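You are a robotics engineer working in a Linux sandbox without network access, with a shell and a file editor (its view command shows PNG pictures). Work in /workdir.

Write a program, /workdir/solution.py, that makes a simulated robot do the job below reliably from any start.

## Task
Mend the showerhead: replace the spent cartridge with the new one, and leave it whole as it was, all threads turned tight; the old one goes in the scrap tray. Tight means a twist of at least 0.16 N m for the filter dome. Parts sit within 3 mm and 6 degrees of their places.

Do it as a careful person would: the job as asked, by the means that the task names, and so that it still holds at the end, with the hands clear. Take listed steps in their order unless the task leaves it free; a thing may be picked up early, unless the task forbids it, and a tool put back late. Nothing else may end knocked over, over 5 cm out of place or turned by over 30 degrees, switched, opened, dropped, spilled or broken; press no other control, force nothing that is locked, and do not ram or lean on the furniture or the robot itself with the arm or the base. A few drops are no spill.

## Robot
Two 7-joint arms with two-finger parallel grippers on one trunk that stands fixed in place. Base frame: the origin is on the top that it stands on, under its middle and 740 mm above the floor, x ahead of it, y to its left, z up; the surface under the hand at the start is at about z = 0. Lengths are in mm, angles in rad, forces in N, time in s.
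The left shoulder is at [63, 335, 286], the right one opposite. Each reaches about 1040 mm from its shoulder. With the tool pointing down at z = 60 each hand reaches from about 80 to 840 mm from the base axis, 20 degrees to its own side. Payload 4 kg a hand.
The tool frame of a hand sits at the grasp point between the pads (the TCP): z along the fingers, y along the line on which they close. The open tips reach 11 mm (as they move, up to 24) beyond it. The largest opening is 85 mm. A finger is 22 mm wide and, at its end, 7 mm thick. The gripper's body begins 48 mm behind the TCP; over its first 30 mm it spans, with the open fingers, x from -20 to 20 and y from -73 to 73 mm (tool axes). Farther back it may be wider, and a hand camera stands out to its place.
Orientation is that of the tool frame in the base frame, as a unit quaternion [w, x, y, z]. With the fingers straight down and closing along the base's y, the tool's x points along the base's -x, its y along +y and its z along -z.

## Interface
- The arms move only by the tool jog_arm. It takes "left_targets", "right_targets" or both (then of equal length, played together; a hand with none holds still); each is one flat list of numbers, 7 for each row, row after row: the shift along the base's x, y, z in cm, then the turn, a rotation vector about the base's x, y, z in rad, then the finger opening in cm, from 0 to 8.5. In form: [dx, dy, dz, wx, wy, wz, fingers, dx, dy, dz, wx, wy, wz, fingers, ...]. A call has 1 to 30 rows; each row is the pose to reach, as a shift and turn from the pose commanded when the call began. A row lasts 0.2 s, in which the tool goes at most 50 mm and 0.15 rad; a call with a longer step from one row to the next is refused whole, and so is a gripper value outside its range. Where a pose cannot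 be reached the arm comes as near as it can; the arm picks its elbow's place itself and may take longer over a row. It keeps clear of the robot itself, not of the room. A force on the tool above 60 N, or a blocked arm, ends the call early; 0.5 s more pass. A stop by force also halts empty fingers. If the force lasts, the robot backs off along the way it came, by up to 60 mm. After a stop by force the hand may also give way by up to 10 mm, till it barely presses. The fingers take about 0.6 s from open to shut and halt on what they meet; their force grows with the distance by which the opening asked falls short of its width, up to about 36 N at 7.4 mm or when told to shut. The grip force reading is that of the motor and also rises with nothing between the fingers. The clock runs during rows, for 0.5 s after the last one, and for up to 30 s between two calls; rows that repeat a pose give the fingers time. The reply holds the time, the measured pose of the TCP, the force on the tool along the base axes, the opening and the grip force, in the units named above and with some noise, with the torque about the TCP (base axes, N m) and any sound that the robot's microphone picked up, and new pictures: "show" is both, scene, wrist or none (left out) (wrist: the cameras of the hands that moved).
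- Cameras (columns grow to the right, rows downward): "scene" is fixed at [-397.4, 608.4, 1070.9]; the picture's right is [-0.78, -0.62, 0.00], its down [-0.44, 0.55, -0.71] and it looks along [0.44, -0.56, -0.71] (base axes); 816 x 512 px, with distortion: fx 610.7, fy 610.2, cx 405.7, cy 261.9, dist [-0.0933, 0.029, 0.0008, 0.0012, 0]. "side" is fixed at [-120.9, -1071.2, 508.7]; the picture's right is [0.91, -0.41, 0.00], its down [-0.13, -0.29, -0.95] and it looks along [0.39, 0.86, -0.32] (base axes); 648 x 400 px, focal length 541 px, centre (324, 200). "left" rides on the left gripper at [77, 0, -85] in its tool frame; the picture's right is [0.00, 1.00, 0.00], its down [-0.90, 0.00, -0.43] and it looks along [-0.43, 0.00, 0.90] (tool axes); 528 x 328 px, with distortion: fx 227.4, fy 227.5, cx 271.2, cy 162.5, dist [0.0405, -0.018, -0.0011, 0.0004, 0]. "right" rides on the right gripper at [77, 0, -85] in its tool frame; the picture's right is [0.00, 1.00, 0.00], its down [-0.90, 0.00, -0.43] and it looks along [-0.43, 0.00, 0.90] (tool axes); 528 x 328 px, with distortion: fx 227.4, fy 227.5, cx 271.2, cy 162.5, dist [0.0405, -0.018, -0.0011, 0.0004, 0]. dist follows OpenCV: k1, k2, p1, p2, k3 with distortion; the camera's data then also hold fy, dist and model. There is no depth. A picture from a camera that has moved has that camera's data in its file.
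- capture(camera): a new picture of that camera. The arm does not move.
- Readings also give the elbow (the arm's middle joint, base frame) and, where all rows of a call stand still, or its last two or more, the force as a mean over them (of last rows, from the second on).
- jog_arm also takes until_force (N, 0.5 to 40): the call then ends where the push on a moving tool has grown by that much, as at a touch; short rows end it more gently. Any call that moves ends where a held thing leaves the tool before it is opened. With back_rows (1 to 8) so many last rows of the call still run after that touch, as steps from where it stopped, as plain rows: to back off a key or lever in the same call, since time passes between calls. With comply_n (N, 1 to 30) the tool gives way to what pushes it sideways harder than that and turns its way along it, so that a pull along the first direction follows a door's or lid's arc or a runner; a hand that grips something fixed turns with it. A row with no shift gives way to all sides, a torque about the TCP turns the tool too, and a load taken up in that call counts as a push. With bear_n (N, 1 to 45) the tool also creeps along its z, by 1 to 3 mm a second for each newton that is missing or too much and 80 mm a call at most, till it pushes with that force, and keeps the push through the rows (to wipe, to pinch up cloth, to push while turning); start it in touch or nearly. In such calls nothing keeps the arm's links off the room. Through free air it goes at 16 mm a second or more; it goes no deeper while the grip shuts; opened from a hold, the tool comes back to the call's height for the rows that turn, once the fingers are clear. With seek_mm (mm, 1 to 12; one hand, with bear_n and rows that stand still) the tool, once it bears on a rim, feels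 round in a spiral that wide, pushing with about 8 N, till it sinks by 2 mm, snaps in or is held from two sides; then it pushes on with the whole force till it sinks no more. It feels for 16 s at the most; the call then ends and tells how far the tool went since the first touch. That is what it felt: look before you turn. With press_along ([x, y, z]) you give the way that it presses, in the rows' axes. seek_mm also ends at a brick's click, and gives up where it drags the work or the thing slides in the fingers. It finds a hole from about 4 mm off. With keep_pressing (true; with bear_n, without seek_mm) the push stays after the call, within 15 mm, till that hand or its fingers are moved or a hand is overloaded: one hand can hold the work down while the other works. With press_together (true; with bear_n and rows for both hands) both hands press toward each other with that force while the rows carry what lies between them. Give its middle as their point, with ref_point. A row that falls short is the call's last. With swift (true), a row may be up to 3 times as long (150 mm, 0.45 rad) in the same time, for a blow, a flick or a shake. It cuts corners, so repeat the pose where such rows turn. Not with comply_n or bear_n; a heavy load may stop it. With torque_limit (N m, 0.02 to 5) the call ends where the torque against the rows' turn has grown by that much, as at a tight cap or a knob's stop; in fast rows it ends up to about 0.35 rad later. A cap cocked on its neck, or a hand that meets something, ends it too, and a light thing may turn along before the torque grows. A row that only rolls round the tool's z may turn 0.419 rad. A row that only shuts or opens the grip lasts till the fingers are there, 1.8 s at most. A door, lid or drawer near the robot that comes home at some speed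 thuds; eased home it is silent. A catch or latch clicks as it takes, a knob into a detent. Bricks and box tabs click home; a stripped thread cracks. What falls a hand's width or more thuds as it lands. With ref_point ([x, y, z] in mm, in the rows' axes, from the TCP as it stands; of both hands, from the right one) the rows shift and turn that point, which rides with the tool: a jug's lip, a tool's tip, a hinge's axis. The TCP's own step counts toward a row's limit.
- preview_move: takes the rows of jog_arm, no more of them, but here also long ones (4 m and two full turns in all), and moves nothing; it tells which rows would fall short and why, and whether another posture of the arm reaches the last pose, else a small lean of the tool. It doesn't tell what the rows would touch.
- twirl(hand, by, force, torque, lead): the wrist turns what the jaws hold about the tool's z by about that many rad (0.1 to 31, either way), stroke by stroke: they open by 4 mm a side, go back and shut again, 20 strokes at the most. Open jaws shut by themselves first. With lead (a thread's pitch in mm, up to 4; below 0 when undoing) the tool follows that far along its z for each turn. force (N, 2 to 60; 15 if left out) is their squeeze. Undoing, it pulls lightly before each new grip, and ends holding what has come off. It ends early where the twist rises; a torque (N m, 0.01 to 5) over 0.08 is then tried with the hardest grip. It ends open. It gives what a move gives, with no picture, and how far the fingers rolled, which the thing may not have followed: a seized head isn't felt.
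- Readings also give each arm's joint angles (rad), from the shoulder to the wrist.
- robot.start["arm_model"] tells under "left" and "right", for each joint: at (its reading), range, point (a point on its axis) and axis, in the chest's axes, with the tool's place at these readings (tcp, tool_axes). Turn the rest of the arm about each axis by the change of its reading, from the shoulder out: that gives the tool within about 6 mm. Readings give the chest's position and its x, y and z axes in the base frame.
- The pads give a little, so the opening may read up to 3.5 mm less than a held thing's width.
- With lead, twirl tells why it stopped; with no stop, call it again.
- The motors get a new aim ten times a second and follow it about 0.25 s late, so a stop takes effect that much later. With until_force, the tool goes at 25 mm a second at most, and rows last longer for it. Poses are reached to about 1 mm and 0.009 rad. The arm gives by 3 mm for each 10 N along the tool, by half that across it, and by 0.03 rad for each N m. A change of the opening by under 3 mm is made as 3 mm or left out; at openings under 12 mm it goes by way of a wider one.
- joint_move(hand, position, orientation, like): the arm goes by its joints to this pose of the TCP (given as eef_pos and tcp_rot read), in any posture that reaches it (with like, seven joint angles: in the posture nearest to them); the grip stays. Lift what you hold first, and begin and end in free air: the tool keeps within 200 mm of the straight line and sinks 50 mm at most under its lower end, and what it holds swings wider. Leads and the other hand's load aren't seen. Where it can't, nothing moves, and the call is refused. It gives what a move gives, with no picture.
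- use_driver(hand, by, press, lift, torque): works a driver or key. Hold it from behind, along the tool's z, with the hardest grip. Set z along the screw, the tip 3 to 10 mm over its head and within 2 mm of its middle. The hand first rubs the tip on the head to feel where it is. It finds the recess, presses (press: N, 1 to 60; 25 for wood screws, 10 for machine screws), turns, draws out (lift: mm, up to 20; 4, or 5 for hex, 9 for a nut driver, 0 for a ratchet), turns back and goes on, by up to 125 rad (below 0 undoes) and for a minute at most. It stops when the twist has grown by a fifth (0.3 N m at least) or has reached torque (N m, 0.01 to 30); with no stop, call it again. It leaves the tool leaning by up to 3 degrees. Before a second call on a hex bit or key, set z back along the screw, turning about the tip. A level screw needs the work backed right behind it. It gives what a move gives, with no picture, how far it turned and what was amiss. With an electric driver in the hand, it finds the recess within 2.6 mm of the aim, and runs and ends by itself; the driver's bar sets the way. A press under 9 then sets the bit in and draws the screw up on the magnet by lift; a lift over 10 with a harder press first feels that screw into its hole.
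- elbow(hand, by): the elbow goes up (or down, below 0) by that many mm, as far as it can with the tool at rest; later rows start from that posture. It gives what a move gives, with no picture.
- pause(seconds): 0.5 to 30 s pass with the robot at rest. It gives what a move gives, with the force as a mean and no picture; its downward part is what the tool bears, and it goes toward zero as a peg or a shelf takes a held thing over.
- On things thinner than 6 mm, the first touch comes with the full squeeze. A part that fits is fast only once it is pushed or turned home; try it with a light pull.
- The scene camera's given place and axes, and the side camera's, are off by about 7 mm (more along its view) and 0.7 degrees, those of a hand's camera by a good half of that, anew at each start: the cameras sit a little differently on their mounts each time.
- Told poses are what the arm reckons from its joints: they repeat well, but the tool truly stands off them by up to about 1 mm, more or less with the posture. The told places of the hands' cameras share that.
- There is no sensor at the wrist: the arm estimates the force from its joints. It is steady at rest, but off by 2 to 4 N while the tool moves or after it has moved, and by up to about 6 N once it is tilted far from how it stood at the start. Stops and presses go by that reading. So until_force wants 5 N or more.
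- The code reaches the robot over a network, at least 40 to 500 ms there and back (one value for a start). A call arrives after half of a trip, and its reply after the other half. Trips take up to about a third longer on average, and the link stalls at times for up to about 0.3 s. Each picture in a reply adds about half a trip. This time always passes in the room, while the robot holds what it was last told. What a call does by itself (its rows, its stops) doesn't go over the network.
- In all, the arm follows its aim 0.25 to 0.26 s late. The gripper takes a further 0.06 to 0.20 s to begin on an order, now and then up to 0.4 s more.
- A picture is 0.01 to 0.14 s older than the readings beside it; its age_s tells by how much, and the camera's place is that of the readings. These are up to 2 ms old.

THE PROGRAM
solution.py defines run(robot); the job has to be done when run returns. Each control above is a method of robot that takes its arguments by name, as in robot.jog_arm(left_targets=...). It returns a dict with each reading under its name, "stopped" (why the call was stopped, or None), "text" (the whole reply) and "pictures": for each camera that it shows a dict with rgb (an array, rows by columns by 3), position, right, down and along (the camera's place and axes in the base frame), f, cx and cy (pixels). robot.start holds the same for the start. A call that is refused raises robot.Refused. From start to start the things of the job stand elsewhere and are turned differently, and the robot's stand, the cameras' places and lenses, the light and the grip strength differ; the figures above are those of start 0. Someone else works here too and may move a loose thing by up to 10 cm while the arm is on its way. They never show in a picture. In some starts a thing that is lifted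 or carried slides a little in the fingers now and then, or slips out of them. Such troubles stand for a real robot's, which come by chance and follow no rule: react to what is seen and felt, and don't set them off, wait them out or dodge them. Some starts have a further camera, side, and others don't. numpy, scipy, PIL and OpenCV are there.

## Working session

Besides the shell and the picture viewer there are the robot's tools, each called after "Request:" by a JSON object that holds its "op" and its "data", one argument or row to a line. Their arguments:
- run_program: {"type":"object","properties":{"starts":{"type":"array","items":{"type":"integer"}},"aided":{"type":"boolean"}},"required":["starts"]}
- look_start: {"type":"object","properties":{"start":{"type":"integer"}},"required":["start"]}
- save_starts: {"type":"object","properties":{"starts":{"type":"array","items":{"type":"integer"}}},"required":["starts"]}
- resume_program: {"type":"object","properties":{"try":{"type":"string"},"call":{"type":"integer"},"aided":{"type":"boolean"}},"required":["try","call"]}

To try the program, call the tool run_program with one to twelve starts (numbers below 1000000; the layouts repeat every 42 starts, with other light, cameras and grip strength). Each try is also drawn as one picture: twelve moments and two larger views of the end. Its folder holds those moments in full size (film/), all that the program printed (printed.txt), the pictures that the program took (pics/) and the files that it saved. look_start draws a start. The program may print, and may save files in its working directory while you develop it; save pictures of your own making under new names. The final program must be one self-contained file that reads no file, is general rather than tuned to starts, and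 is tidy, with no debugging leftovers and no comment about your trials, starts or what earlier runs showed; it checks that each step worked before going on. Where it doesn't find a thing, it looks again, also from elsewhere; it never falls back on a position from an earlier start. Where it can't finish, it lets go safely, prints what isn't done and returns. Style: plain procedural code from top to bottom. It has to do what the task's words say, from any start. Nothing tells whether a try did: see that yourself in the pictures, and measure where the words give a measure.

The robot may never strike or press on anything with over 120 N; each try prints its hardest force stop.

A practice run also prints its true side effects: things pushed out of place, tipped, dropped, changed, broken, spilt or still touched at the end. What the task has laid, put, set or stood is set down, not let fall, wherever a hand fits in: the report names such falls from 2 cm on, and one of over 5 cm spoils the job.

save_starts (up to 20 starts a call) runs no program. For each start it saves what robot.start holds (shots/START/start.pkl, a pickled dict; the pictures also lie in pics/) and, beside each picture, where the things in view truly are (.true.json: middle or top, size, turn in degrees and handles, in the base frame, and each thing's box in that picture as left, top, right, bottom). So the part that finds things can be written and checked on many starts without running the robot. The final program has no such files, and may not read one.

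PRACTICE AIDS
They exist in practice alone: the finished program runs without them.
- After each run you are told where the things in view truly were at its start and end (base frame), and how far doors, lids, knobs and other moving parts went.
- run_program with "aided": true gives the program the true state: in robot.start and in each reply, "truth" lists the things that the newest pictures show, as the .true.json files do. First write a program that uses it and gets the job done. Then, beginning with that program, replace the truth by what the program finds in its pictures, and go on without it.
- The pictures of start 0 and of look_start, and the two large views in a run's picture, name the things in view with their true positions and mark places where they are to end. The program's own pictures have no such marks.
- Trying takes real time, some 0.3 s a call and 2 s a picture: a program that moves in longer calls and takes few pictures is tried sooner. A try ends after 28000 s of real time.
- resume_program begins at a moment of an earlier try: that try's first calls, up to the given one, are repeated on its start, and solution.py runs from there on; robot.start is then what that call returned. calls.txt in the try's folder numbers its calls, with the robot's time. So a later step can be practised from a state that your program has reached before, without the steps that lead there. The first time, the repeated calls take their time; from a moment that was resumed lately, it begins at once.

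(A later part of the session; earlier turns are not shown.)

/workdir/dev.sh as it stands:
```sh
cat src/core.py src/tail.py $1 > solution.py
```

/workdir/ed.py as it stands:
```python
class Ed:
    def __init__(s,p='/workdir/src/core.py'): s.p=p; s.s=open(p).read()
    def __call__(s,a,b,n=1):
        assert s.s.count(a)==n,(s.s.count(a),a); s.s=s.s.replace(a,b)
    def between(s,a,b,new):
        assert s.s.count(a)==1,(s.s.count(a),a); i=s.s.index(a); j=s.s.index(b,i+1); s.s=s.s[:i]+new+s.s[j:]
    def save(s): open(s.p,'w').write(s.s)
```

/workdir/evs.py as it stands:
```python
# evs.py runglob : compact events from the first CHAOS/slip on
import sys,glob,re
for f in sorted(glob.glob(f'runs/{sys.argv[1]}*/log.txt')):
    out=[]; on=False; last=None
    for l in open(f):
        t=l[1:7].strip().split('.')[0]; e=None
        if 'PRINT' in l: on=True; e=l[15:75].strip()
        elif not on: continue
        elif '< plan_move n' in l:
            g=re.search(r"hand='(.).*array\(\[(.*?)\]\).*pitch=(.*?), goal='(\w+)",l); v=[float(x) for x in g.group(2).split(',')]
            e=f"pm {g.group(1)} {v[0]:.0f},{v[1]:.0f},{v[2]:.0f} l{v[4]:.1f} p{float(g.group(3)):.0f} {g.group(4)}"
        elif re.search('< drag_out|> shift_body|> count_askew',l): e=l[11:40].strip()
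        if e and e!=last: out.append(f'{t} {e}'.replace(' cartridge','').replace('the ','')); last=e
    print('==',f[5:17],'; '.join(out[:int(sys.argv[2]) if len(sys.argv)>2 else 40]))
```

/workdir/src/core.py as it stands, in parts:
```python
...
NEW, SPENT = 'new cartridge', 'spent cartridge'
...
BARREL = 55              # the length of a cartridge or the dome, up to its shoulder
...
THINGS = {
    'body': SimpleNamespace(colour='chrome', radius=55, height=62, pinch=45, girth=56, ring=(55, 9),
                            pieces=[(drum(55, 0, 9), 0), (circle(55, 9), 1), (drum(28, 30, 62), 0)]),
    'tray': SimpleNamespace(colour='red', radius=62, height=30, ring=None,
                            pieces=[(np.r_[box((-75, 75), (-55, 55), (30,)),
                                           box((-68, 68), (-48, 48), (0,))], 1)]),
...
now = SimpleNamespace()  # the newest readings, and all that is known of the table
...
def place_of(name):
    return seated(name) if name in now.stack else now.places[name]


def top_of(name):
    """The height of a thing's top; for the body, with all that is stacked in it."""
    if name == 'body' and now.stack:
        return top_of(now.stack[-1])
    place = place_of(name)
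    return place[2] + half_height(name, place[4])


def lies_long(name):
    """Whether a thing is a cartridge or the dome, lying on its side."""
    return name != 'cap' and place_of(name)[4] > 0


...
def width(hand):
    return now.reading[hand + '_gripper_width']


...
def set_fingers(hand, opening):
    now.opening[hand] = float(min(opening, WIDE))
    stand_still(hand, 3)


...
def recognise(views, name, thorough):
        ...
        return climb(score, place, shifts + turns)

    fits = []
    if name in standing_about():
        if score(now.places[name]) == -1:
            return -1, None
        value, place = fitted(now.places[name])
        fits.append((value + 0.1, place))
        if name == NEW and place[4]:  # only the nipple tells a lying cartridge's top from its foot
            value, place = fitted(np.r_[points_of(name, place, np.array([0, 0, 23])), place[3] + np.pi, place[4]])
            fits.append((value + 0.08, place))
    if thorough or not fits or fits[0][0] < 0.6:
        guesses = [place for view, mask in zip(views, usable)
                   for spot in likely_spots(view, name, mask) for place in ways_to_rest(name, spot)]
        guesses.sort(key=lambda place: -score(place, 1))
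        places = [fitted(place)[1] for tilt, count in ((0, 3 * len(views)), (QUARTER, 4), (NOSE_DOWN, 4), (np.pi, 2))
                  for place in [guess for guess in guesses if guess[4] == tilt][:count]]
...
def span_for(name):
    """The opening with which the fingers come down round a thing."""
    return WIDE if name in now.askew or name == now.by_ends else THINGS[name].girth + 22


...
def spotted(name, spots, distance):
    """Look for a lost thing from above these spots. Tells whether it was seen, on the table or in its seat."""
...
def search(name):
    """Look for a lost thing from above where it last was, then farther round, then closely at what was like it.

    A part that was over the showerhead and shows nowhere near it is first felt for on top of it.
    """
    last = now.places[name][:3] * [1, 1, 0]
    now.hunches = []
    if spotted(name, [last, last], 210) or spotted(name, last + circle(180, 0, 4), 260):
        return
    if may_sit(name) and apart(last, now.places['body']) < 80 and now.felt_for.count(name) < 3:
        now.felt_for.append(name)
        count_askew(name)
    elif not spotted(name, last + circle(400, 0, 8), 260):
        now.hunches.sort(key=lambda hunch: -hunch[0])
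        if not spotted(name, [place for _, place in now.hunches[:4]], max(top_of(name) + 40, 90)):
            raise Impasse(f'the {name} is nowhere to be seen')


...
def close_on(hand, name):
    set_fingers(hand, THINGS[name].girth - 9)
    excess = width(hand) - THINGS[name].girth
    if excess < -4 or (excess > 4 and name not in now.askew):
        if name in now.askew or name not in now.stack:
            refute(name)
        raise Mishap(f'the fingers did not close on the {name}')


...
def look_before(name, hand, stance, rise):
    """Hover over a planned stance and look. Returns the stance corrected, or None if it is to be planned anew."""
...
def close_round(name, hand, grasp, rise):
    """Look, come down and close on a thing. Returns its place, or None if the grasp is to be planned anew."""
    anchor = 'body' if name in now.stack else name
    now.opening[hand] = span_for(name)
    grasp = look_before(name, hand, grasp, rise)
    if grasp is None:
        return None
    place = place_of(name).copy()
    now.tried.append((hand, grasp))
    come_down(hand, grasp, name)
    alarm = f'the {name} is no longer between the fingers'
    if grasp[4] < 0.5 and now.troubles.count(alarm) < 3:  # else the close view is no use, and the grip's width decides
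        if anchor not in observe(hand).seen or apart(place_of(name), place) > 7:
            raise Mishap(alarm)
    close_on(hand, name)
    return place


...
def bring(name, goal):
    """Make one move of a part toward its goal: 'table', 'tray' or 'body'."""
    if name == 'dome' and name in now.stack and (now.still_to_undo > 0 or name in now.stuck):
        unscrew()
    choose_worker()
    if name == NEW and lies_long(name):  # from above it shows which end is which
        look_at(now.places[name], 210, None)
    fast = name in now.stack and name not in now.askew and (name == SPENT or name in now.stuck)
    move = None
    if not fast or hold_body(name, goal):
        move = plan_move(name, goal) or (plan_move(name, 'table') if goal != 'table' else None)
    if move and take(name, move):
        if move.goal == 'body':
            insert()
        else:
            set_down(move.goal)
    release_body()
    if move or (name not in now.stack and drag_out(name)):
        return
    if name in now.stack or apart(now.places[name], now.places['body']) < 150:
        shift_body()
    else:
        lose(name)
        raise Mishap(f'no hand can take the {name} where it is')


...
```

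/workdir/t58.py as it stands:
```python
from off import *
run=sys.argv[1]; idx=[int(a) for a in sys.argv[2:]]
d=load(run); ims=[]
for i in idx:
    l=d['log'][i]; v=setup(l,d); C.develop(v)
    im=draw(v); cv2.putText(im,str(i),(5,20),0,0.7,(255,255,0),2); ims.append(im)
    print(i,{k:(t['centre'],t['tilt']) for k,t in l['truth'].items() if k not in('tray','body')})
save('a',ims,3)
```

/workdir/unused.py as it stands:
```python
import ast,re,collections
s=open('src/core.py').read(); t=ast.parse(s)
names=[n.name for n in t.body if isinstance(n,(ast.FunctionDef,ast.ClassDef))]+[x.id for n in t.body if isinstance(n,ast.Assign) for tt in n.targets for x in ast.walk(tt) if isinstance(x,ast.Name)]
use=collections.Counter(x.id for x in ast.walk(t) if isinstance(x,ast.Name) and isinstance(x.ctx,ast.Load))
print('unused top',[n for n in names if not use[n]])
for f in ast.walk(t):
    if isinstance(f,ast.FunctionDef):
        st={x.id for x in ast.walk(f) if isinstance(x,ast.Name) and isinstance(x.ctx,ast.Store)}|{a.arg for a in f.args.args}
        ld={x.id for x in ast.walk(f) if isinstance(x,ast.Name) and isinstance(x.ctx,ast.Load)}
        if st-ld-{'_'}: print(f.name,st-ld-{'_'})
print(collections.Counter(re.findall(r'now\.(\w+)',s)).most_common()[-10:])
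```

```bash
cd /workdir && python3 t58.py 060_start377 31 33 34 36 37 38 39 48 51; awk '{t=substr($0,2,6)+0; if ((t>=374 && t<=382)||(t>=397&&t<=433)) print substr($0,1,170)}' runs/060_start377/log.txt | grep -v park
```

```text
31 {'new cartridge': ([251.0, -223.0, 33.0], 0), 'cap': ([341.0, 329.0, 7.0], 0), 'dome': ([220.0, -111.0, 42.0], 0), 'spent cartridge': ([119.0, -383.0, 20.0], 90)}
33 {'new cartridge': ([251.0, -223.0, 33.0], 0), 'dome': ([220.0, -111.0, 42.0], 0), 'spent cartridge': ([119.0, -383.0, 20.0], 90)}
34 {'new cartridge': ([251.0, -223.0, 33.0], 0), 'dome': ([220.0, -111.0, 42.0], 0), 'spent cartridge': ([121.0, -383.0, 20.0], 90)}
36 {'new cartridge': ([251.0, -223.0, 33.0], 0), 'dome': ([220.0, -111.0, 42.0], 0), 'spent cartridge': ([121.0, -383.0, 20.0], 90)}
37 {'new cartridge': ([251.0, -223.0, 33.0], 0), 'dome': ([220.0, -111.0, 42.0], 0), 'spent cartridge': ([121.0, -383.0, 20.0], 90)}
38 {'new cartridge': ([251.0, -223.0, 33.0], 0), 'dome': ([220.0, -111.0, 42.0], 0), 'spent cartridge': ([121.0, -382.0, 20.0], 90)}
39 {'new cartridge': ([251.0, -223.0, 33.0], 0), 'dome': ([220.0, -111.0, 42.0], 0), 'spent cartridge': ([121.0, -382.0, 20.0], 90)}
48 {'new cartridge': ([251.0, -223.0, 33.0], 0), 'dome': ([220.0, -111.0, 42.0], 0), 'spent cartridge': ([121.0, -382.0, 20.0], 90)}
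51 {'new cartridge': ([251.0, -223.0, 33.0], 0), 'dome': ([220.0, -111.0, 42.0], 0), 'spent cartridge': ([121.0, -382.0, 20.0], 90)}
[ 374.0]   jog_ r 16  [ 144.6  -374.7    77.7     0.19    0.56] w 62.7 F [0.7, 1.9, 1.6] Mz 0.12 e 5   
[ 374.0] OBS#33 r spent cartridge spent cartridge[125.5, -381.8, 20.5, 0.2, 1.6] err[6.5, 1.2] tilt90 lost  stack [] 0.4s
[ 377.1]   jog_ r 7 {'until_force': 10} [ 144.3  -377.6    44.7     0.18    0.55] w 62.7 F [0.7, 1.2, 1.1] Mz -0.08 e 6   
[ 378.3]   jog_ r 3 {'until_force': 10} [ 144.4  -378.4    31.8     0.18    0.55] w 62.7 F [0.0, 1.4, -0.7] Mz 0.12 e -6   
[ 380.3]   jog_ r 3  [ 144.2  -378.3    31.9     0.18    0.55] w 40.5 F [-0.9, 2.0, 0.3] Mz 0.27 e -2   
[ 381.5] > lose spent cartridge
[ 381.5] < lose None 0.0s
[ 381.5]   jog_ r 3  [ 144.   -377.9    62.      0.18    0.55] w 32.1 F [-0.5, 0.0, 1.6] Mz -0.25 e -12   stopped in row 3 (right hand): the held thing left the tool; the
[ 381.5] PRINT the spent cartridge slipped out of the fingers
[ 381.5] > recover
[ 397.5]   jog_ r 12  [ 134.7  -375.7   100.8    -0.53    0.55] w 63.3 F [0.7, 3.0, 0.1] Mz 0.2 e 77   
[ 397.5] OBS#36 r spent cartridge spent cartridge[117.9, -382.3, 20.5, -3.0, 1.6] err[-3.1, 0.7] tilt90 lost  stack [] 0.4s
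[ 397.5] < take False 0.5s
[ 397.5] > release_body
[ 397.5] < release_body None 0.0s
[ 397.5] > plan_move spent cartridge tray
[ 399.2]   elbo r 0 {'by': 300} [ 135.8  -375.5   100.8    -0.52    0.55] w 63.3 F [0.0, 1.7, 1.2] Mz -0.04 e 48    right hand out of reach, approached as far as the arm 
[ 401.7]   jog_ r 9  [  38.8  -558.9   298.7    -1.46    0.13] w 63.3 F [-0.8, 1.8, 0.7] Mz -0.37 e -49   
[ 402.9]   jog_ r 3  [  10.6  -615.9   359.8    -1.74    0.  ] w 63.3 F [0.7, 1.5, -0.3] Mz -0.18 e -43   
[ 402.9]   preview failed {'left': [136.72, -378.84, 33.87, 0.18, 0.3]} left hand would fall short: row 29, 30 (row 29: the arm would meet the robot's body; short by 18.0
[ 402.9]   preview failed {'left': [139.84, -378.27, 32.44, 0.18, 0.55]} left hand would fall short: row 28, 29, 30 (row 28: the arm would meet the robot's body; short by
[ 404.3]   jog_ l 1  [350.4 330.6 359.7  -0.   -0. ] w 85.2 F [0.5, -1.0, 1.3] Mz 0.09 e 26   
[ 404.3]   preview failed {'right': [139.84, -378.27, 32.44, 0.18, 0.55]} right hand would fall short: row 27, 28, 29, 30 (row 27: the arm would meet the robot's body; sh
[ 404.3] < plan_move None 0.7s
[ 404.3] > plan_move spent cartridge table
[ 405.9]   jog_ r 1  [   9.3  -615.3   359.6    -1.74    0.  ] w 63.3 F [0.2, 1.1, -0.9] Mz -0.22 e -44   
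[ 405.9]   preview failed {'left': [136.72, -378.84, 33.87, 0.18, 0.3]} left hand would fall short: row 29, 30 (row 29: the arm would meet the robot's body; short by 20.0
[ 405.9]   preview failed {'left': [139.84, -378.27, 32.44, 0.18, 0.55]} left hand would fall short: row 28, 29, 30 (row 28: the arm would meet the robot's body; short by
[ 405.9]   preview failed {'left': [139.84, -378.27, 32.44, -2.96, -0.55]} left hand would fall short: row 29, 30 (row 29: the arm would meet the robot's body; short by 6
[ 407.6]   jog_ l 1  [349.7  329.5  360.7    0.01  -0.  ] w 85.2 F [0.9, -0.2, 1.7] Mz 0.06 e 27   
[ 407.6]   preview failed {'right': [142.53, -377.79, 30.25, 0.18, 0.8]} right hand would fall short: row 27, 28, 29, 30 (row 27: the arm would meet the robot's body; sho
[ 407.6]   preview failed {'right': [139.84, -378.27, 32.44, 0.18, 0.55]} right hand would fall short: row 27, 28, 29, 30 (row 27: the arm would meet the robot's body; sh
[ 407.6] < plan_move None 1.7s
[ 407.6] > release_body
[ 407.6] < release_body None 0.0s
[ 407.6] > drag_out spent cartridge
[ 407.6]   preview failed {'right': [140.42, -378.17, 32.05, 0.18, 0.6]} right hand would fall short: row 27, 28, 29, 30 (row 27: the arm would meet the robot's body; sho
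[ 407.6]   preview failed {'right': [141.52, -377.97, 31.21, 0.18, 0.7]} right hand would fall short: row 27, 28, 29, 30 (row 27: the arm would meet the robot's body; sho
[ 407.6]   preview failed {'right': [142.53, -377.79, 30.25, 0.18, 0.8]} right hand would fall short: row 27, 28, 29, 30 (row 27: the arm would meet the robot's body; sho
[ 407.6]   preview failed {'right': [140.42, -378.17, 32.05, 0.18, 0.6]} right hand would fall short: row 27, 28, 29, 30 (row 27: the arm would meet the robot's body; sho
[ 407.6]   preview failed {'right': [141.52, -377.97, 31.21, 0.18, 0.7]} right hand would fall short: row 27, 28, 29, 30 (row 27: the arm would meet the robot's body; sho
[ 407.6]   preview failed {'right': [142.53, -377.79, 30.25, 0.18, 0.8]} right hand would fall short: row 27, 28, 29, 30 (row 27: the arm would meet the robot's body; sho
[ 407.6]   preview failed {'right': [140.42, -378.17, 32.05, 0.18, 0.6]} right hand would fall short: row 27, 28, 29, 30 (row 27: the arm would meet the robot's body; sho
[ 407.6]   preview failed {'right': [141.52, -377.97, 31.21, 0.18, 0.7]} right hand would fall short: row 27, 28, 29, 30 (row 27: the arm would meet the robot's body; sho
[ 407.6]   preview failed {'right': [142.53, -377.79, 30.25, 0.18, 0.8]} right hand would fall short: row 27, 28, 29, 30 (row 27: the arm would meet the robot's body; sho
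[ 407.6]   preview failed {'right': [140.42, -378.17, 32.05, 0.18, 0.6]} right hand would fall short: row 27, 28, 29, 30 (row 27: the arm would meet the robot's body; sho
[ 407.6]   preview failed {'right': [141.52, -377.97, 31.21, 0.18, 0.7]} right hand would fall short: row 27, 28, 29, 30 (row 27: the arm would meet the robot's body; sho
[ 407.6]   preview failed {'right': [142.53, -377.79, 30.25, 0.18, 0.8]} right hand would fall short: row 27, 28, 29, 30 (row 27: the arm would meet the robot's body; sho
[ 407.6]   preview failed {'right': [140.42, -378.17, 32.05, 0.18, 0.6]} right hand would fall short: row 27, 28, 29, 30 (row 27: the arm would meet the robot's body; sho
[ 407.6]   preview failed {'right': [141.52, -377.97, 31.21, 0.18, 0.7]} right hand would fall short: row 27, 28, 29, 30 (row 27: the arm would meet the robot's body; sho
[ 407.6]   preview failed {'right': [142.53, -377.79, 30.25, 0.18, 0.8]} right hand would fall short: row 27, 28, 29, 30 (row 27: the arm would meet the robot's body; sho
[ 407.6]   preview failed {'right': [140.42, -378.17, 32.05, 0.18, 0.6]} right hand would fall short: row 27, 28, 29, 30 (row 27: the arm would meet the robot's body; sho
[ 407.6]   preview failed {'right': [141.52, -377.97, 31.21, 0.18, 0.7]} right hand would fall short: row 27, 28, 29, 30 (row 27: the arm would meet the robot's body; sho
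[ 407.6]   preview failed {'right': [142.53, -377.79, 30.25, 0.18, 0.8]} right hand would fall short: row 27, 28, 29, 30 (row 27: the arm would meet the robot's body; sho
[ 407.6]   preview failed {'right': [140.42, -378.17, 32.05, 0.18, 0.6]} right hand would fall short: row 27, 28, 29, 30 (row 27: the arm would meet the robot's body; sho
[ 407.6]   preview failed {'right': [141.52, -377.97, 31.21, 0.18, 0.7]} right hand would fall short: row 27, 28, 29, 30 (row 27: the arm would meet the robot's body; sho
[ 407.6]   preview failed {'right': [142.53, -377.79, 30.25, 0.18, 0.8]} right hand would fall short: row 27, 28, 29, 30 (row 27: the arm would meet the robot's body; sho
[ 407.6]   preview failed {'right': [140.42, -378.17, 32.05, 0.18, 0.6]} right hand would fall short: row 27, 28, 29, 30 (row 27: the arm would meet the robot's body; sho
[ 407.6]   preview failed {'right': [141.52, -377.97, 31.21, 0.18, 0.7]} right hand would fall short: row 27, 28, 29, 30 (row 27: the arm would meet the robot's body; sho
[ 407.6]   preview failed {'right': [142.53, -377.79, 30.25, 0.18, 0.8]} right hand would fall short: row 27, 28, 29, 30 (row 27: the arm would meet the robot's body; sho
[ 407.6]   preview failed {'right': [140.42, -378.17, 32.05, 0.18, 0.6]} right hand would fall short: row 27, 28, 29, 30 (row 27: the arm would meet the robot's body; sho
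[ 407.6]   preview failed {'right': [141.52, -377.97, 31.21, 0.18, 0.7]} right hand would fall short: row 27, 28, 29, 30 (row 27: the arm would meet the robot's body; sho
[ 407.6]   preview failed {'right': [142.53, -377.79, 30.25, 0.18, 0.8]} right hand would fall short: row 27, 28, 29, 30 (row 27: the arm would meet the robot's body; sho
[ 407.6]   preview failed {'right': [140.42, -378.17, 32.05, 0.18, 0.6]} right hand would fall short: row 27, 28, 29, 30 (row 27: the arm would meet the robot's body; sho
[ 407.6]   preview failed {'right': [141.52, -377.97, 31.21, 0.18, 0.7]} right hand would fall short: row 27, 28, 29, 30 (row 27: the arm would meet the robot's body; sho
[ 407.6]   preview failed {'right': [142.53, -377.79, 30.25, 0.18, 0.8]} right hand would fall short: row 27, 28, 29, 30 (row 27: the arm would meet the robot's body; sho
[ 407.6]   preview failed {'right': [140.42, -378.17, 32.05, 0.18, 0.6]} right hand would fall short: row 27, 28, 29, 30 (row 27: the arm would meet the robot's body; sho
[ 407.6]   preview failed {'right': [141.52, -377.97, 31.21, 0.18, 0.7]} right hand would fall short: row 27, 28, 29, 30 (row 27: the arm would meet the robot's body; sho
[ 407.6]   preview failed {'right': [142.53, -377.79, 30.25, 0.18, 0.8]} right hand would fall short: row 27, 28, 29, 30 (row 27: the arm would meet the robot's body; sho
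[ 417.2]   jog_ r 1  [   9.2  -615.3   360.8    -1.75   -0.01] w 63.3 F [0.8, 0.4, -0.5] Mz -0.21 e -46   
[ 417.2]   preview failed {'left': [136.72, -378.84, 33.87, 0.18, 0.3]} left hand would fall short: row 29, 30 (row 29: the arm would meet the robot's body; short by 18.0
[ 417.2]   preview failed {'left': [138.01, -378.61, 33.39, 0.18, 0.4]} left hand would fall short: row 28, 29, 30 (row 28: the arm would meet the robot's body; short by 
[ 417.2]   preview failed {'left': [139.25, -378.38, 32.79, 0.18, 0.5]} left hand would fall short: row 28, 29, 30 (row 28: the arm would meet the robot's body; short by 
[ 417.2]   preview failed {'left': [140.42, -378.17, 32.05, -2.96, -0.6]} left hand would fall short: row 29, 30 (row 29: the arm would meet the robot's body; short by 5.
[ 417.2]   preview failed {'left': [140.42, -378.17, 32.05, 0.18, 0.6]} left hand would fall short: row 28, 29, 30 (row 28: the arm would meet the robot's body; short by 
[ 419.6]   jog_ l 1  [350.9  329.9  359.5   -0.01   0.01] w 85.2 F [0.4, -0.8, 1.2] Mz 0.14 e 24   
[ 419.6]   preview failed {'right': [140.42, -378.17, 32.05, 0.18, 0.6]} right hand would fall short: row 27, 28, 29, 30 (row 27: the arm would meet the robot's body; sho
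[ 419.6]   preview failed {'right': [141.52, -377.97, 31.21, 0.18, 0.7]} right hand would fall short: row 27, 28, 29, 30 (row 27: the arm would meet the robot's body; sho
[ 420.9]   jog_ r 1  [  11.1  -616.1   359.5    -1.74    0.  ] w 63.3 F [0.2, 1.9, -0.5] Mz -0.12 e -43   
[ 420.9]   preview failed {'left': [136.72, -378.84, 33.87, 0.18, 0.3]} left hand would fall short: row 29, 30 (row 29: the arm would meet the robot's body; short by 21.0
[ 422.0]   jog_ l 1  [349.8  330.4  359.4    0.01  -0.  ] w 85.2 F [0.7, -0.9, 1.2] Mz 0.06 e 27   
[ 422.0]   preview failed {'right': [140.42, -378.17, 32.05, 0.18, 0.6]} right hand would fall short: row 27, 28, 29, 30 (row 27: the arm would meet the robot's body; sho
[ 422.0]   preview failed {'right': [141.52, -377.97, 31.21, 0.18, 0.7]} right hand would fall short: row 27, 28, 29, 30 (row 27: the arm would meet the robot's body; sho
[ 422.0]   preview failed {'right': [142.53, -377.79, 30.25, 0.18, 0.8]} right hand would fall short: row 27, 28, 29, 30 (row 27: the arm would meet the robot's body; sho
[ 422.0]   preview failed {'right': [140.42, -378.17, 32.05, 0.18, 0.6]} right hand would fall short: row 27, 28, 29, 30 (row 27: the arm would meet the robot's body; sho
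[ 422.0]   preview failed {'right': [141.52, -377.97, 31.21, 0.18, 0.7]} right hand would fall short: row 27, 28, 29, 30 (row 27: the arm would meet the robot's body; sho
[ 422.0]   preview failed {'right': [142.53, -377.79, 30.25, 0.18, 0.8]} right hand would fall short: row 27, 28, 29, 30 (row 27: the arm would meet the robot's body; sho
[ 427.6]   jog_ r 12  [ 126.3  -398.3    89.5    -1.39    0.6 ] w 85.2 F [-1.7, 1.6, -1.1] Mz -0.17 e 104   
[ 427.6] OBS#37 r spent cartridge spent cartridge[119.5, -379.7, 20.5, -3.0, 1.6] err[-1.5, 3.3] tilt90 lost  stack [] 0.4s
[ 430.0]   jog_ r 7 {'until_force': 10} [ 128.   -395.3    57.4    -1.39    0.6 ] w 85.2 F [-1.1, 0.9, -0.9] Mz 0.09 e 105   
[ 431.2]   jog_ r 3 {'until_force': 10} [ 127.6 -394.9   44.2   -1.4    0.6] w 85.2 F [0.7, 1.9, -0.9] Mz 0.06 e 103   
[ 432.8]   jog_ r 3  [ 128.1  -395.4    44.6    -1.4     0.59] w 56.4 F [2.8, 2.8, 0.9] Mz 0.1 e 103   
[ 432.8] > lose spent cartridge
[ 432.8] < lose None 0.0s
[ 432.8] PRINT the fingers did not close on the spent cartridge
[ 432.8] > recover
```

View /workdir/v/a.png

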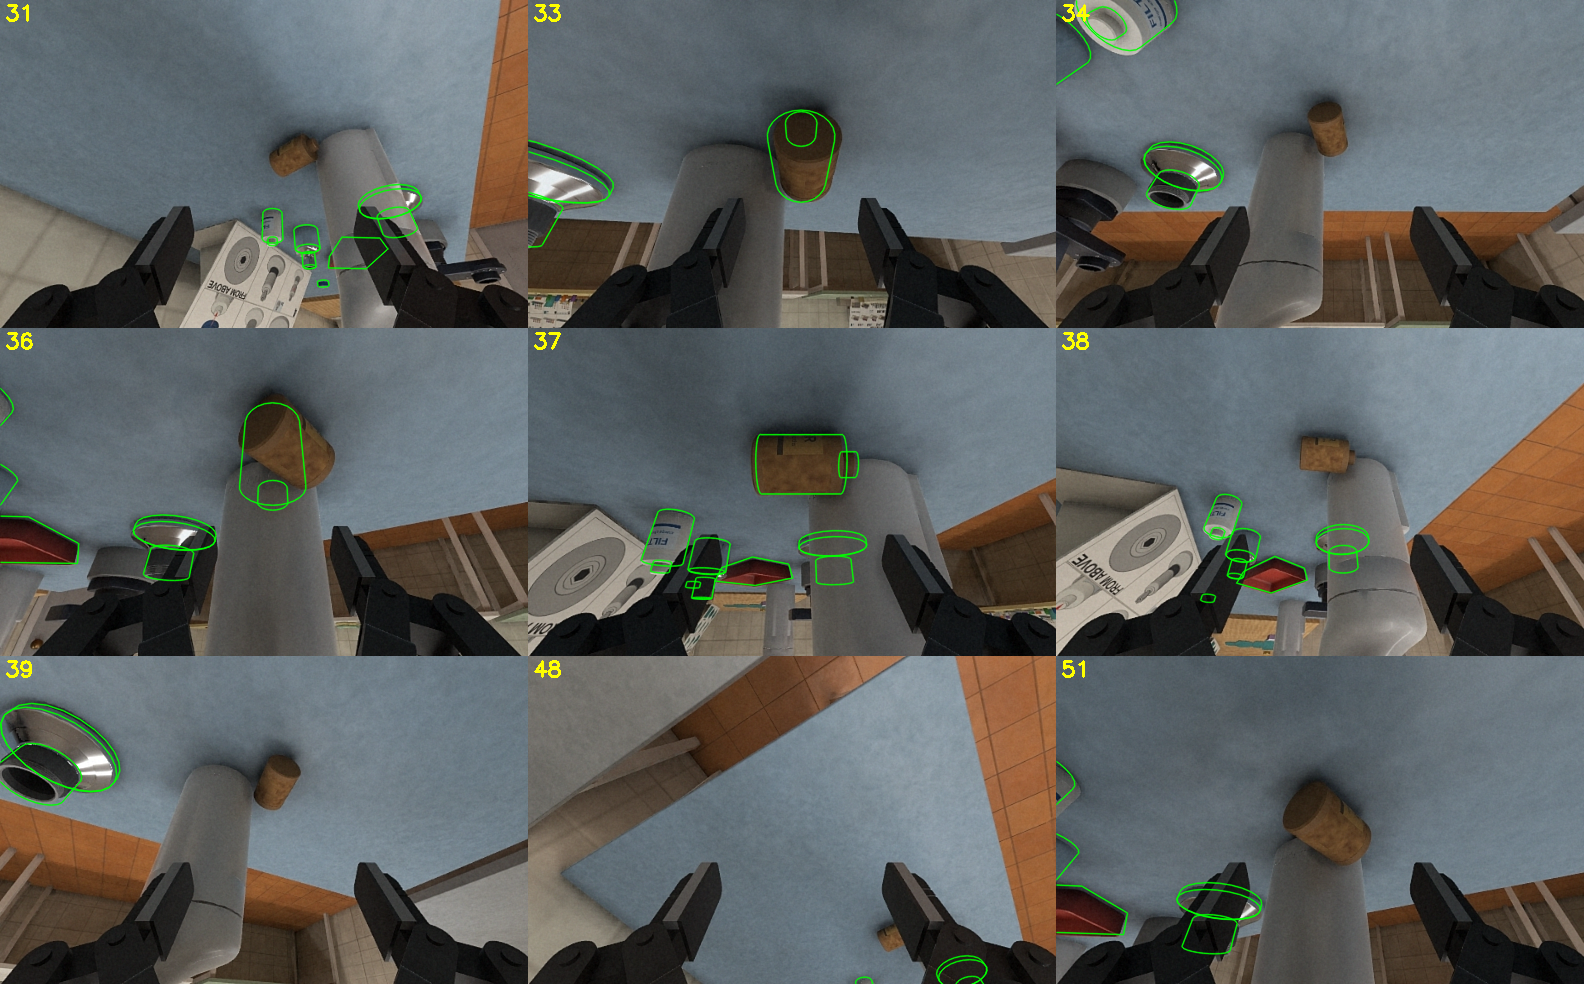

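```bash
cd /workdir && awk '{t=substr($0,2,6)+0; if (t>=671 && t<=800) print substr($0,1,250)}' runs/060_start381/log.txt | grep -E "OBS|PRINT|plan_move n|stopped|drag_out|jog_ . 3  " | sed -e 's/body\[[^]]*\] err\[[^]]*\] tilt0//; s/cap\[[^]]*\] err\[[^]]*\] tilt0//' | cut -c1-190| head -24
```

```text
[ 671.5] PRINT CHAOS dome mast
[ 675.7]   jog_ l 3  [ 64.2  127.4  107.4   -0.49   0.85] w 85.3 F [-1.1, 1.1, -1.4] Mz 0.07 e -72   
[ 677.9]   jog_ l 3  [ 64.4  126.9  200.7   -0.49   0.84] w 85.3 F [-0.6, 0.8, -2.7] Mz 0.01 e -56   
[ 681.5] OBS#58 l dome dome[70.8, 62.3, 28.0, -0.1, 1.6] err[-1.2, -1.7] tilt90 lost  stack ['new cartridge', 'cap'] 1.1s
[ 686.8] OBS#59 l body  spent cartridge[267.9, -333.8, 24.5, -2.9, 1.6] err[-7.1, -4.8] tilt90 lost  stack ['new cartridge', 'cap'] 0.2s
[ 686.8] > drag_out dome
[ 744.1] OBS#60 r dome dome[72.8, 58.0, 28.0, -0.1, 1.6] err[0.8, -6.0] tilt90 lost  stack ['new cartridge', 'cap'] 1.4s
[ 750.2] OBS#61 r None dome[75.0, 53.2, 28.0, -0.1, 1.6] err[3.0, -10.8] tilt90 lost  stack ['new cartridge', 'cap'] 0.2s
[ 753.0]   jog_ r 3  [60.   71.7  55.5   1.45  0.4 ] w 51.2 F [0.5, 0.2, 0.2] Mz -0.16 e -131   
[ 753.0] PRINT the fingers did not close on the dome
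[ 757.6]   jog_ r 3  [60.1  71.7  55.5   1.45  0.4 ] w 71.5 F [0.6, 0.1, -0.2] Mz -0.16 e -131   
[ 764.5] OBS#62 r dome  lost {'dome'} stack ['new cartridge', 'cap'] 2.2s
[ 771.8] OBS#63 r dome  lost {'dome'} stack ['new cartridge', 'cap'] 2.0s
[ 778.2] OBS#64 r dome  spent cartridge[267.9, -339.8, 24.5, -2.8, 1.6] err[-7.1, -10.8] tilt90 tray[259.8, -337.4, 15.0, -0.8, 0.0] lost {'dome'} stack ['new cartridge', 'cap'] 2.4s
[ 785.8] OBS#65 r dome  lost {'dome'} stack ['new cartridge', 'cap'] 2.4s
[ 795.3] OBS#66 r dome  lost {'dome'} stack ['new cartridge', 'cap'] 1.8s
```

```bash
cd /workdir && python3 - <<'EOF'
from ed import *
rep=Ed()
rep("if name == NEW and place[4]:  # only","if name in (NEW, SPENT) and place[4]:  # only")
rep("    if name == NEW and lies_long(name):  # from","    if name in (NEW, SPENT) and lies_long(name):  # from")
rep("""    set_fingers(hand, THINGS[name].girth - 9)
    excess = width(hand) - THINGS[name].girth
    if excess < -4 or (excess > 4 and name not in now.askew):
""","""    girth, play = (BARREL, 12) if name == now.by_ends else (THINGS[name].girth, 4)
    set_fingers(hand, girth - play - 5)
    excess = width(hand) - girth
    if excess < -play or (excess > play and name not in now.askew):
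""")
rep("""    now.opening[hand] = span_for(name)
    grasp = look_before(name, hand, grasp, rise)
""","""    now.opening[hand] = span_for(name)
    now.tried.append((hand, grasp))
    grasp = look_before(name, hand, grasp, rise)
""")
rep("""    place = place_of(name).copy()
    now.tried.append((hand, grasp))
""","""    place = place_of(name).copy()
""")
rep("""        now.hunches.sort(key=lambda hunch: -hunch[0])
        if not spotted(name, [place for _, place in now.hunches[:4]], max(top_of(name) + 40, 90)):
""","""        hunches = [place for _, place in sorted(now.hunches, key=lambda hunch: -hunch[0])[:4]]
        now.refuted.clear()
        if not (spotted(name, [last], 210) or spotted(name, hunches, max(top_of(name) + 40, 90))):
""")
rep.save()
EOF
awk 'length>120' src/core.py; python3 unused.py; sh dev.sh x_roll.py
```

```text
unused top ['run']
[('refuted', 3), ('tone', 3), ('visited', 3), ('to_wall', 3), ('hunches', 3), ('troubles', 3), ('table', 2), ('open', 2), ('felt_for', 2), ('measured', 2)]
```

Request:
{"op": "run_program", "data": {
  "starts": [373,377,378,381,382,383,384,385],
  "aided": true
}}

```text
start 373: the program ran to its end; ended at 892 s after 500 calls; force stops 0; side effects: none; picture: runs/061_start373/film.png
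truly, at the start (base frame, mm): showerhead body middle [201.0, -183.0, 31.0], turned -148.0 degrees; new cartridge middle [210.0, -52.0, 33.0], turned -150.0 degrees; filter dome middle [201.0, -183.0, 94.0], turned -148.0 degrees; shower scrap top [110.0, 167.0, 4.0], turned -89.0 degrees; leaflet middle [399.0, -1.0, 133.0], turned -92.0 degrees
truly, at the end (base frame, mm): showerhead body middle [200.0, -185.0, 31.0], turned -169.0 degrees; new cartridge middle [200.0, -185.0, 61.0], turned 34.0 degrees; filter dome middle [200.0, -185.0, 94.0], turned -97.0 degrees; spent cartridge middle [105.0, 177.0, 25.0], turned -45.0 degrees; shower scrap top [110.0, 167.0, 4.0], turned -89.0 degrees
CHAOS wait
CHAOS spent base
CHAOS new c leaf
The showerhead is mended.

start 377: the program ran to its end; ended at 842 s after 527 calls; force stops 0; side effects: none; picture: runs/061_start377/film.png
truly, at the start (base frame, mm): showerhead body middle [29.0, -150.0, 31.0], turned -66.0 degrees; new cartridge middle [251.0, -223.0, 33.0], turned 32.0 degrees; filter dome middle [29.0, -150.0, 94.0], turned -66.0 degrees; shower scrap top [152.0, 52.0, 4.0], turned -123.0 degrees; leaflet middle [419.0, -36.0, 133.0], turned -90.0 degrees
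truly, at the end (base frame, mm): showerhead body middle [28.0, -153.0, 31.0], turned -71.0 degrees; new cartridge middle [28.0, -153.0, 61.0], turned 21.0 degrees; filter dome middle [28.0, -153.0, 94.0], turned 58.0 degrees; spent cartridge middle [160.0, 51.0, 25.0], turned -44.0 degrees; shower scrap top [152.0, 52.0, 4.0], turned -123.0 degrees
the spent cartridge slipped out of the fingers
CHAOS dome base
The showerhead is mended.

start 378: the program ran to its end; ended at 695 s after 421 calls; force stops 0; side effects: none; picture: runs/061_start378/film.png
truly, at the start (base frame, mm): showerhead body middle [250.0, -138.0, 31.0], turned -102.0 degrees; new cartridge middle [246.0, -320.0, 33.0], turned 23.0 degrees; filter dome middle [250.0, -138.0, 94.0], turned -102.0 degrees; shower scrap top [83.0, 150.0, 4.0], turned -82.0 degrees; leaflet middle [479.0, -143.0, 133.0], turned -92.0 degrees
truly, at the end (base frame, mm): showerhead body middle [252.0, -142.0, 31.0], turned -109.0 degrees; new cartridge middle [252.0, -142.0, 61.0], turned 37.0 degrees; filter dome middle [252.0, -142.0, 94.0], turned 67.0 degrees; spent cartridge middle [84.0, 149.0, 37.0], turned 93.0 degrees; shower scrap top [83.0, 150.0, 4.0], turned -82.0 degrees
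CHAOS new c leaf
CHAOS dome leaf
The showerhead is mended.

start 381: the program ran to its end; ended at 1032 s after 510 calls; force stops 0; side effects: none; picture: runs/061_start381/film.png
truly, at the start (base frame, mm): showerhead body middle [120.0, -129.0, 31.0], turned 31.0 degrees; new cartridge middle [152.0, 112.0, 33.0], turned 158.0 degrees; filter dome middle [120.0, -129.0, 94.0], turned 31.0 degrees; shower scrap top [264.0, -329.0, 4.0], turned 132.0 degrees; scrap tray middle [264.0, -329.0, 15.0], turned 132.0 degrees
truly, at the end (base frame, mm): showerhead body middle [121.0, -135.0, 31.0], turned 17.0 degrees; new cartridge middle [121.0, -134.0, 61.0], turned -122.0 degrees; filter dome middle [121.0, -135.0, 94.0], turned -148.0 degrees; spent cartridge middle [269.0, -332.0, 25.0], turned 104.0 degrees; shower scrap top [264.0, -329.0, 4.0], turned 132.0 degrees; scrap tray middle [264.0, -329.0, 15.0], turned 132.0 degrees
CHAOS spent base
CHAOS new c base
CHAOS dome base
The showerhead is mended.

start 382: the program ran to its end; ended at 776 s after 483 calls; force stops 0; side effects: none; picture: runs/061_start382/film.png
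truly, at the start (base frame, mm): showerhead body middle [190.0, -30.0, 31.0], turned -89.0 degrees; new cartridge middle [161.0, -217.0, 33.0], turned 180.0 degrees; filter dome middle [190.0, -30.0, 94.0], turned -89.0 degrees; shower scrap top [172.0, 124.0, 4.0], turned -92.0 degrees; leaflet middle [420.0, -61.0, 133.0], turned -108.0 degrees
truly, at the end (base frame, mm): showerhead body middle [192.0, -31.0, 31.0], turned -98.0 degrees; new cartridge middle [192.0, -31.0, 61.0], turned 111.0 degrees; filter dome middle [192.0, -31.0, 94.0], turned -35.0 degrees; spent cartridge middle [172.0, 102.0, 37.0], turned -103.0 degrees; shower scrap top [172.0, 124.0, 4.0], turned -92.0 degrees
CHAOS new c leaf
the new cartridge slipped out of the fingers
CHAOS dome base
The showerhead is mended.

start 383: the program ran to its end; ended at 951 s after 577 calls; force stops 0; side effects: none; picture: runs/061_start383/film.png
truly, at the start (base frame, mm): showerhead body middle [145.0, -49.0, 31.0], turned -35.0 degrees; new cartridge middle [41.0, -173.0, 33.0], turned 108.0 degrees; filter dome middle [145.0, -49.0, 94.0], turned -35.0 degrees; shower scrap top [77.0, 165.0, 4.0], turned -71.0 degrees; leaflet middle [373.0, -67.0, 133.0], turned -85.0 degrees
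truly, at the end (base frame, mm): showerhead body middle [145.0, -51.0, 31.0], turned -29.0 degrees; new cartridge middle [145.0, -52.0, 61.0], turned -96.0 degrees; filter dome middle [145.0, -51.0, 94.0], turned 145.0 degrees; spent cartridge middle [76.0, 166.0, 37.0], turned 121.0 degrees; shower scrap top [77.0, 165.0, 4.0], turned -71.0 degrees
CHAOS new c base
CHAOS dome base
the dome slipped out of the fingers
The showerhead is mended.

start 384: the program ran to its end; ended at 840 s after 445 calls; force stops 0; side effects: none; picture: runs/061_start384/film.png
truly, at the start (base frame, mm): showerhead body middle [247.0, -112.0, 31.0], turned -73.0 degrees; new cartridge middle [162.0, -258.0, 33.0], turned 161.0 degrees; filter dome middle [247.0, -112.0, 94.0], turned -73.0 degrees; shower scrap top [133.0, 139.0, 4.0], turned -76.0 degrees; leaflet middle [498.0, -230.0, 133.0], turned -101.0 degrees
truly, at the end (base frame, mm): showerhead body middle [249.0, -115.0, 31.0], turned -74.0 degrees; new cartridge middle [249.0, -115.0, 61.0], turned 108.0 degrees; filter dome middle [249.0, -115.0, 94.0], turned -171.0 degrees; spent cartridge middle [131.0, 141.0, 37.0], turned -102.0 degrees; shower scrap top [133.0, 139.0, 4.0], turned -76.0 degrees
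CHAOS new c base
CHAOS dome mast
The showerhead is mended.

start 385: the program ran to its end; ended at 975 s after 547 calls; force stops 0; side effects: none; picture: runs/061_start385/film.png
truly, at the start (base frame, mm): showerhead body middle [327.0, 244.0, 31.0], turned -103.0 degrees; new cartridge middle [229.0, 122.0, 33.0], turned 119.0 degrees; filter dome middle [327.0, 244.0, 94.0], turned -103.0 degrees; shower scrap top [293.0, 475.0, 4.0], turned -119.0 degrees; leaflet middle [497.0, 69.0, 133.0], turned -126.0 degrees; scrap tray middle [293.0, 475.0, 15.0], turned -119.0 degrees
truly, at the end (base frame, mm): showerhead body middle [329.0, 241.0, 31.0], turned -118.0 degrees; new cartridge middle [329.0, 241.0, 61.0], turned 73.0 degrees; filter dome middle [329.0, 241.0, 94.0], turned -164.0 degrees; spent cartridge middle [305.0, 487.0, 25.0], turned -88.0 degrees; shower scrap top [303.0, 464.0, 4.0], turned -112.0 degrees; leaflet middle [497.0, 69.0, 133.0], turned -126.0 degrees
CHAOS spent leaf
the spent cartridge slipped out of the fingers
CHAOS new c mast
CHAOS dome leaf
The showerhead is mended.
```

```bash
cd /workdir && cp src/core.py src/core_v16.py; python3 evs.py 061 60 | sed -e 's/pm . [-0-9,]* l0.0 p0 body; //g' | fold -w 230
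```

```text
== 061_start373 378 CHAOS wait; 396 pm r 218,51,58 l0.0 p0 tray; 425 CHAOS spent base; 448 pm l 205,-397,34 l0.3 p0 tray; 470 pm r 284,-405,34 l0.3 p0 tray; 526 547 CHAOS new c leaf; 564 pm l 424,-348,31 l-0.8 p2 table; 594 641 66
5 881 The showerhead is mended.
== 061_start377 286 spent slipped out of fingers; 416 pm r 264,-409,34 l0.3 p0 tray; 451 497 527 547 CHAOS dome base; 574 pm r 155,158,44 l0.0 p0 table; 592 pm r 166,168,44 l0.0 p0 table; 608 pm l 155,178,49 l0.3 p0 table; 632 pm 
l 207,-137,36 l0.6 p-2 table; 636 pm l 212,-150,36 l0.6 p-2 table; 662 832 The showerhead is mended.
== 061_start378 319 CHAOS new c leaf; 336 pm l 393,174,32 l0.6 p-2 table; 365 409 430 449 CHAOS dome leaf; 471 pm r 361,190,35 l-0.8 p2 table; 518 686 The showerhead is mended.
== 061_start381 418 CHAOS spent base; 442 pm r 73,155,34 l0.3 p0 tray; 492 512 CHAOS new c base; 540 pm r 236,394,30 l0.8 p-2 table; 603 660 690 712 CHAOS dome base; 728 pm l 337,486,38 l0.0 p0 table; 761 pm l 149,279,36 l0.8 p-2 
table; 775 pm l 150,285,42 l0.6 p-2 table; 811 1013 The showerhead is mended.
== 061_start382 307 CHAOS new c leaf; 326 pm l 516,262,32 l0.6 p-2 table; 364 374 new slipped out of fingers; 390 439 464 484 CHAOS dome base; 500 drag_out True 1.5s; 520 drag_out True 3.1s; 553 drag_out True 1.9s; 553 pm l 273,35
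6,35 l0.8 p-2 table; 557 pm l 266,352,36 l0.6 p-2 table; 562 pm l 249,375,35 l0.8 p-2 table; 597 765 The showerhead is mended.
== 061_start383 368 CHAOS new c base; 402 drag_out True 0.8s; 424 pm l 222,414,32 l0.6 p0 table; 455 pm r 332,304,30 l0.8 p-2 table; 509 562 603 621 CHAOS dome base; 648 pm r 226,307,38 l0.0 p0 table; 673 pm l 242,306,41 l0.8 p-2 
table; 708 720 dome slipped out of fingers; 737 938 The showerhead is mended.
== 061_start384 371 CHAOS new c base; 400 pm r 229,-364,30 l0.8 p-2 table; 457 508 534 555 CHAOS dome mast; 573 pm l 192,-29,44 l0.0 p0 table; 607 pm l 72,-148,35 l0.8 p-2 table; 610 pm l 85,-159,35 l0.8 p-2 table; 643 828 The sho
werhead is mended.
== 061_start385 336 CHAOS spent leaf; 358 pm l 275,-207,32 l0.6 p0 tray; 383 spent slipped out of fingers; 403 pm l 248,-107,34 l0.3 p0 tray; 426 spent slipped out of fingers; 445 pm l 195,22,34 l0.0 p0 tray; 479 496 CHAOS new c m
ast; 512 pm l 76,189,30 l0.8 p-2 table; 546 594 621 642 CHAOS dome leaf; 677 drag_out True 1.9s; 677 pm l 387,499,38 l0.3 p0 table; 691 pm r 388,481,47 l-0.8 p2 table; 704 pm r 390,479,47 l0.8 p-2 table; 751 963 The showerhead is 
mended.
```

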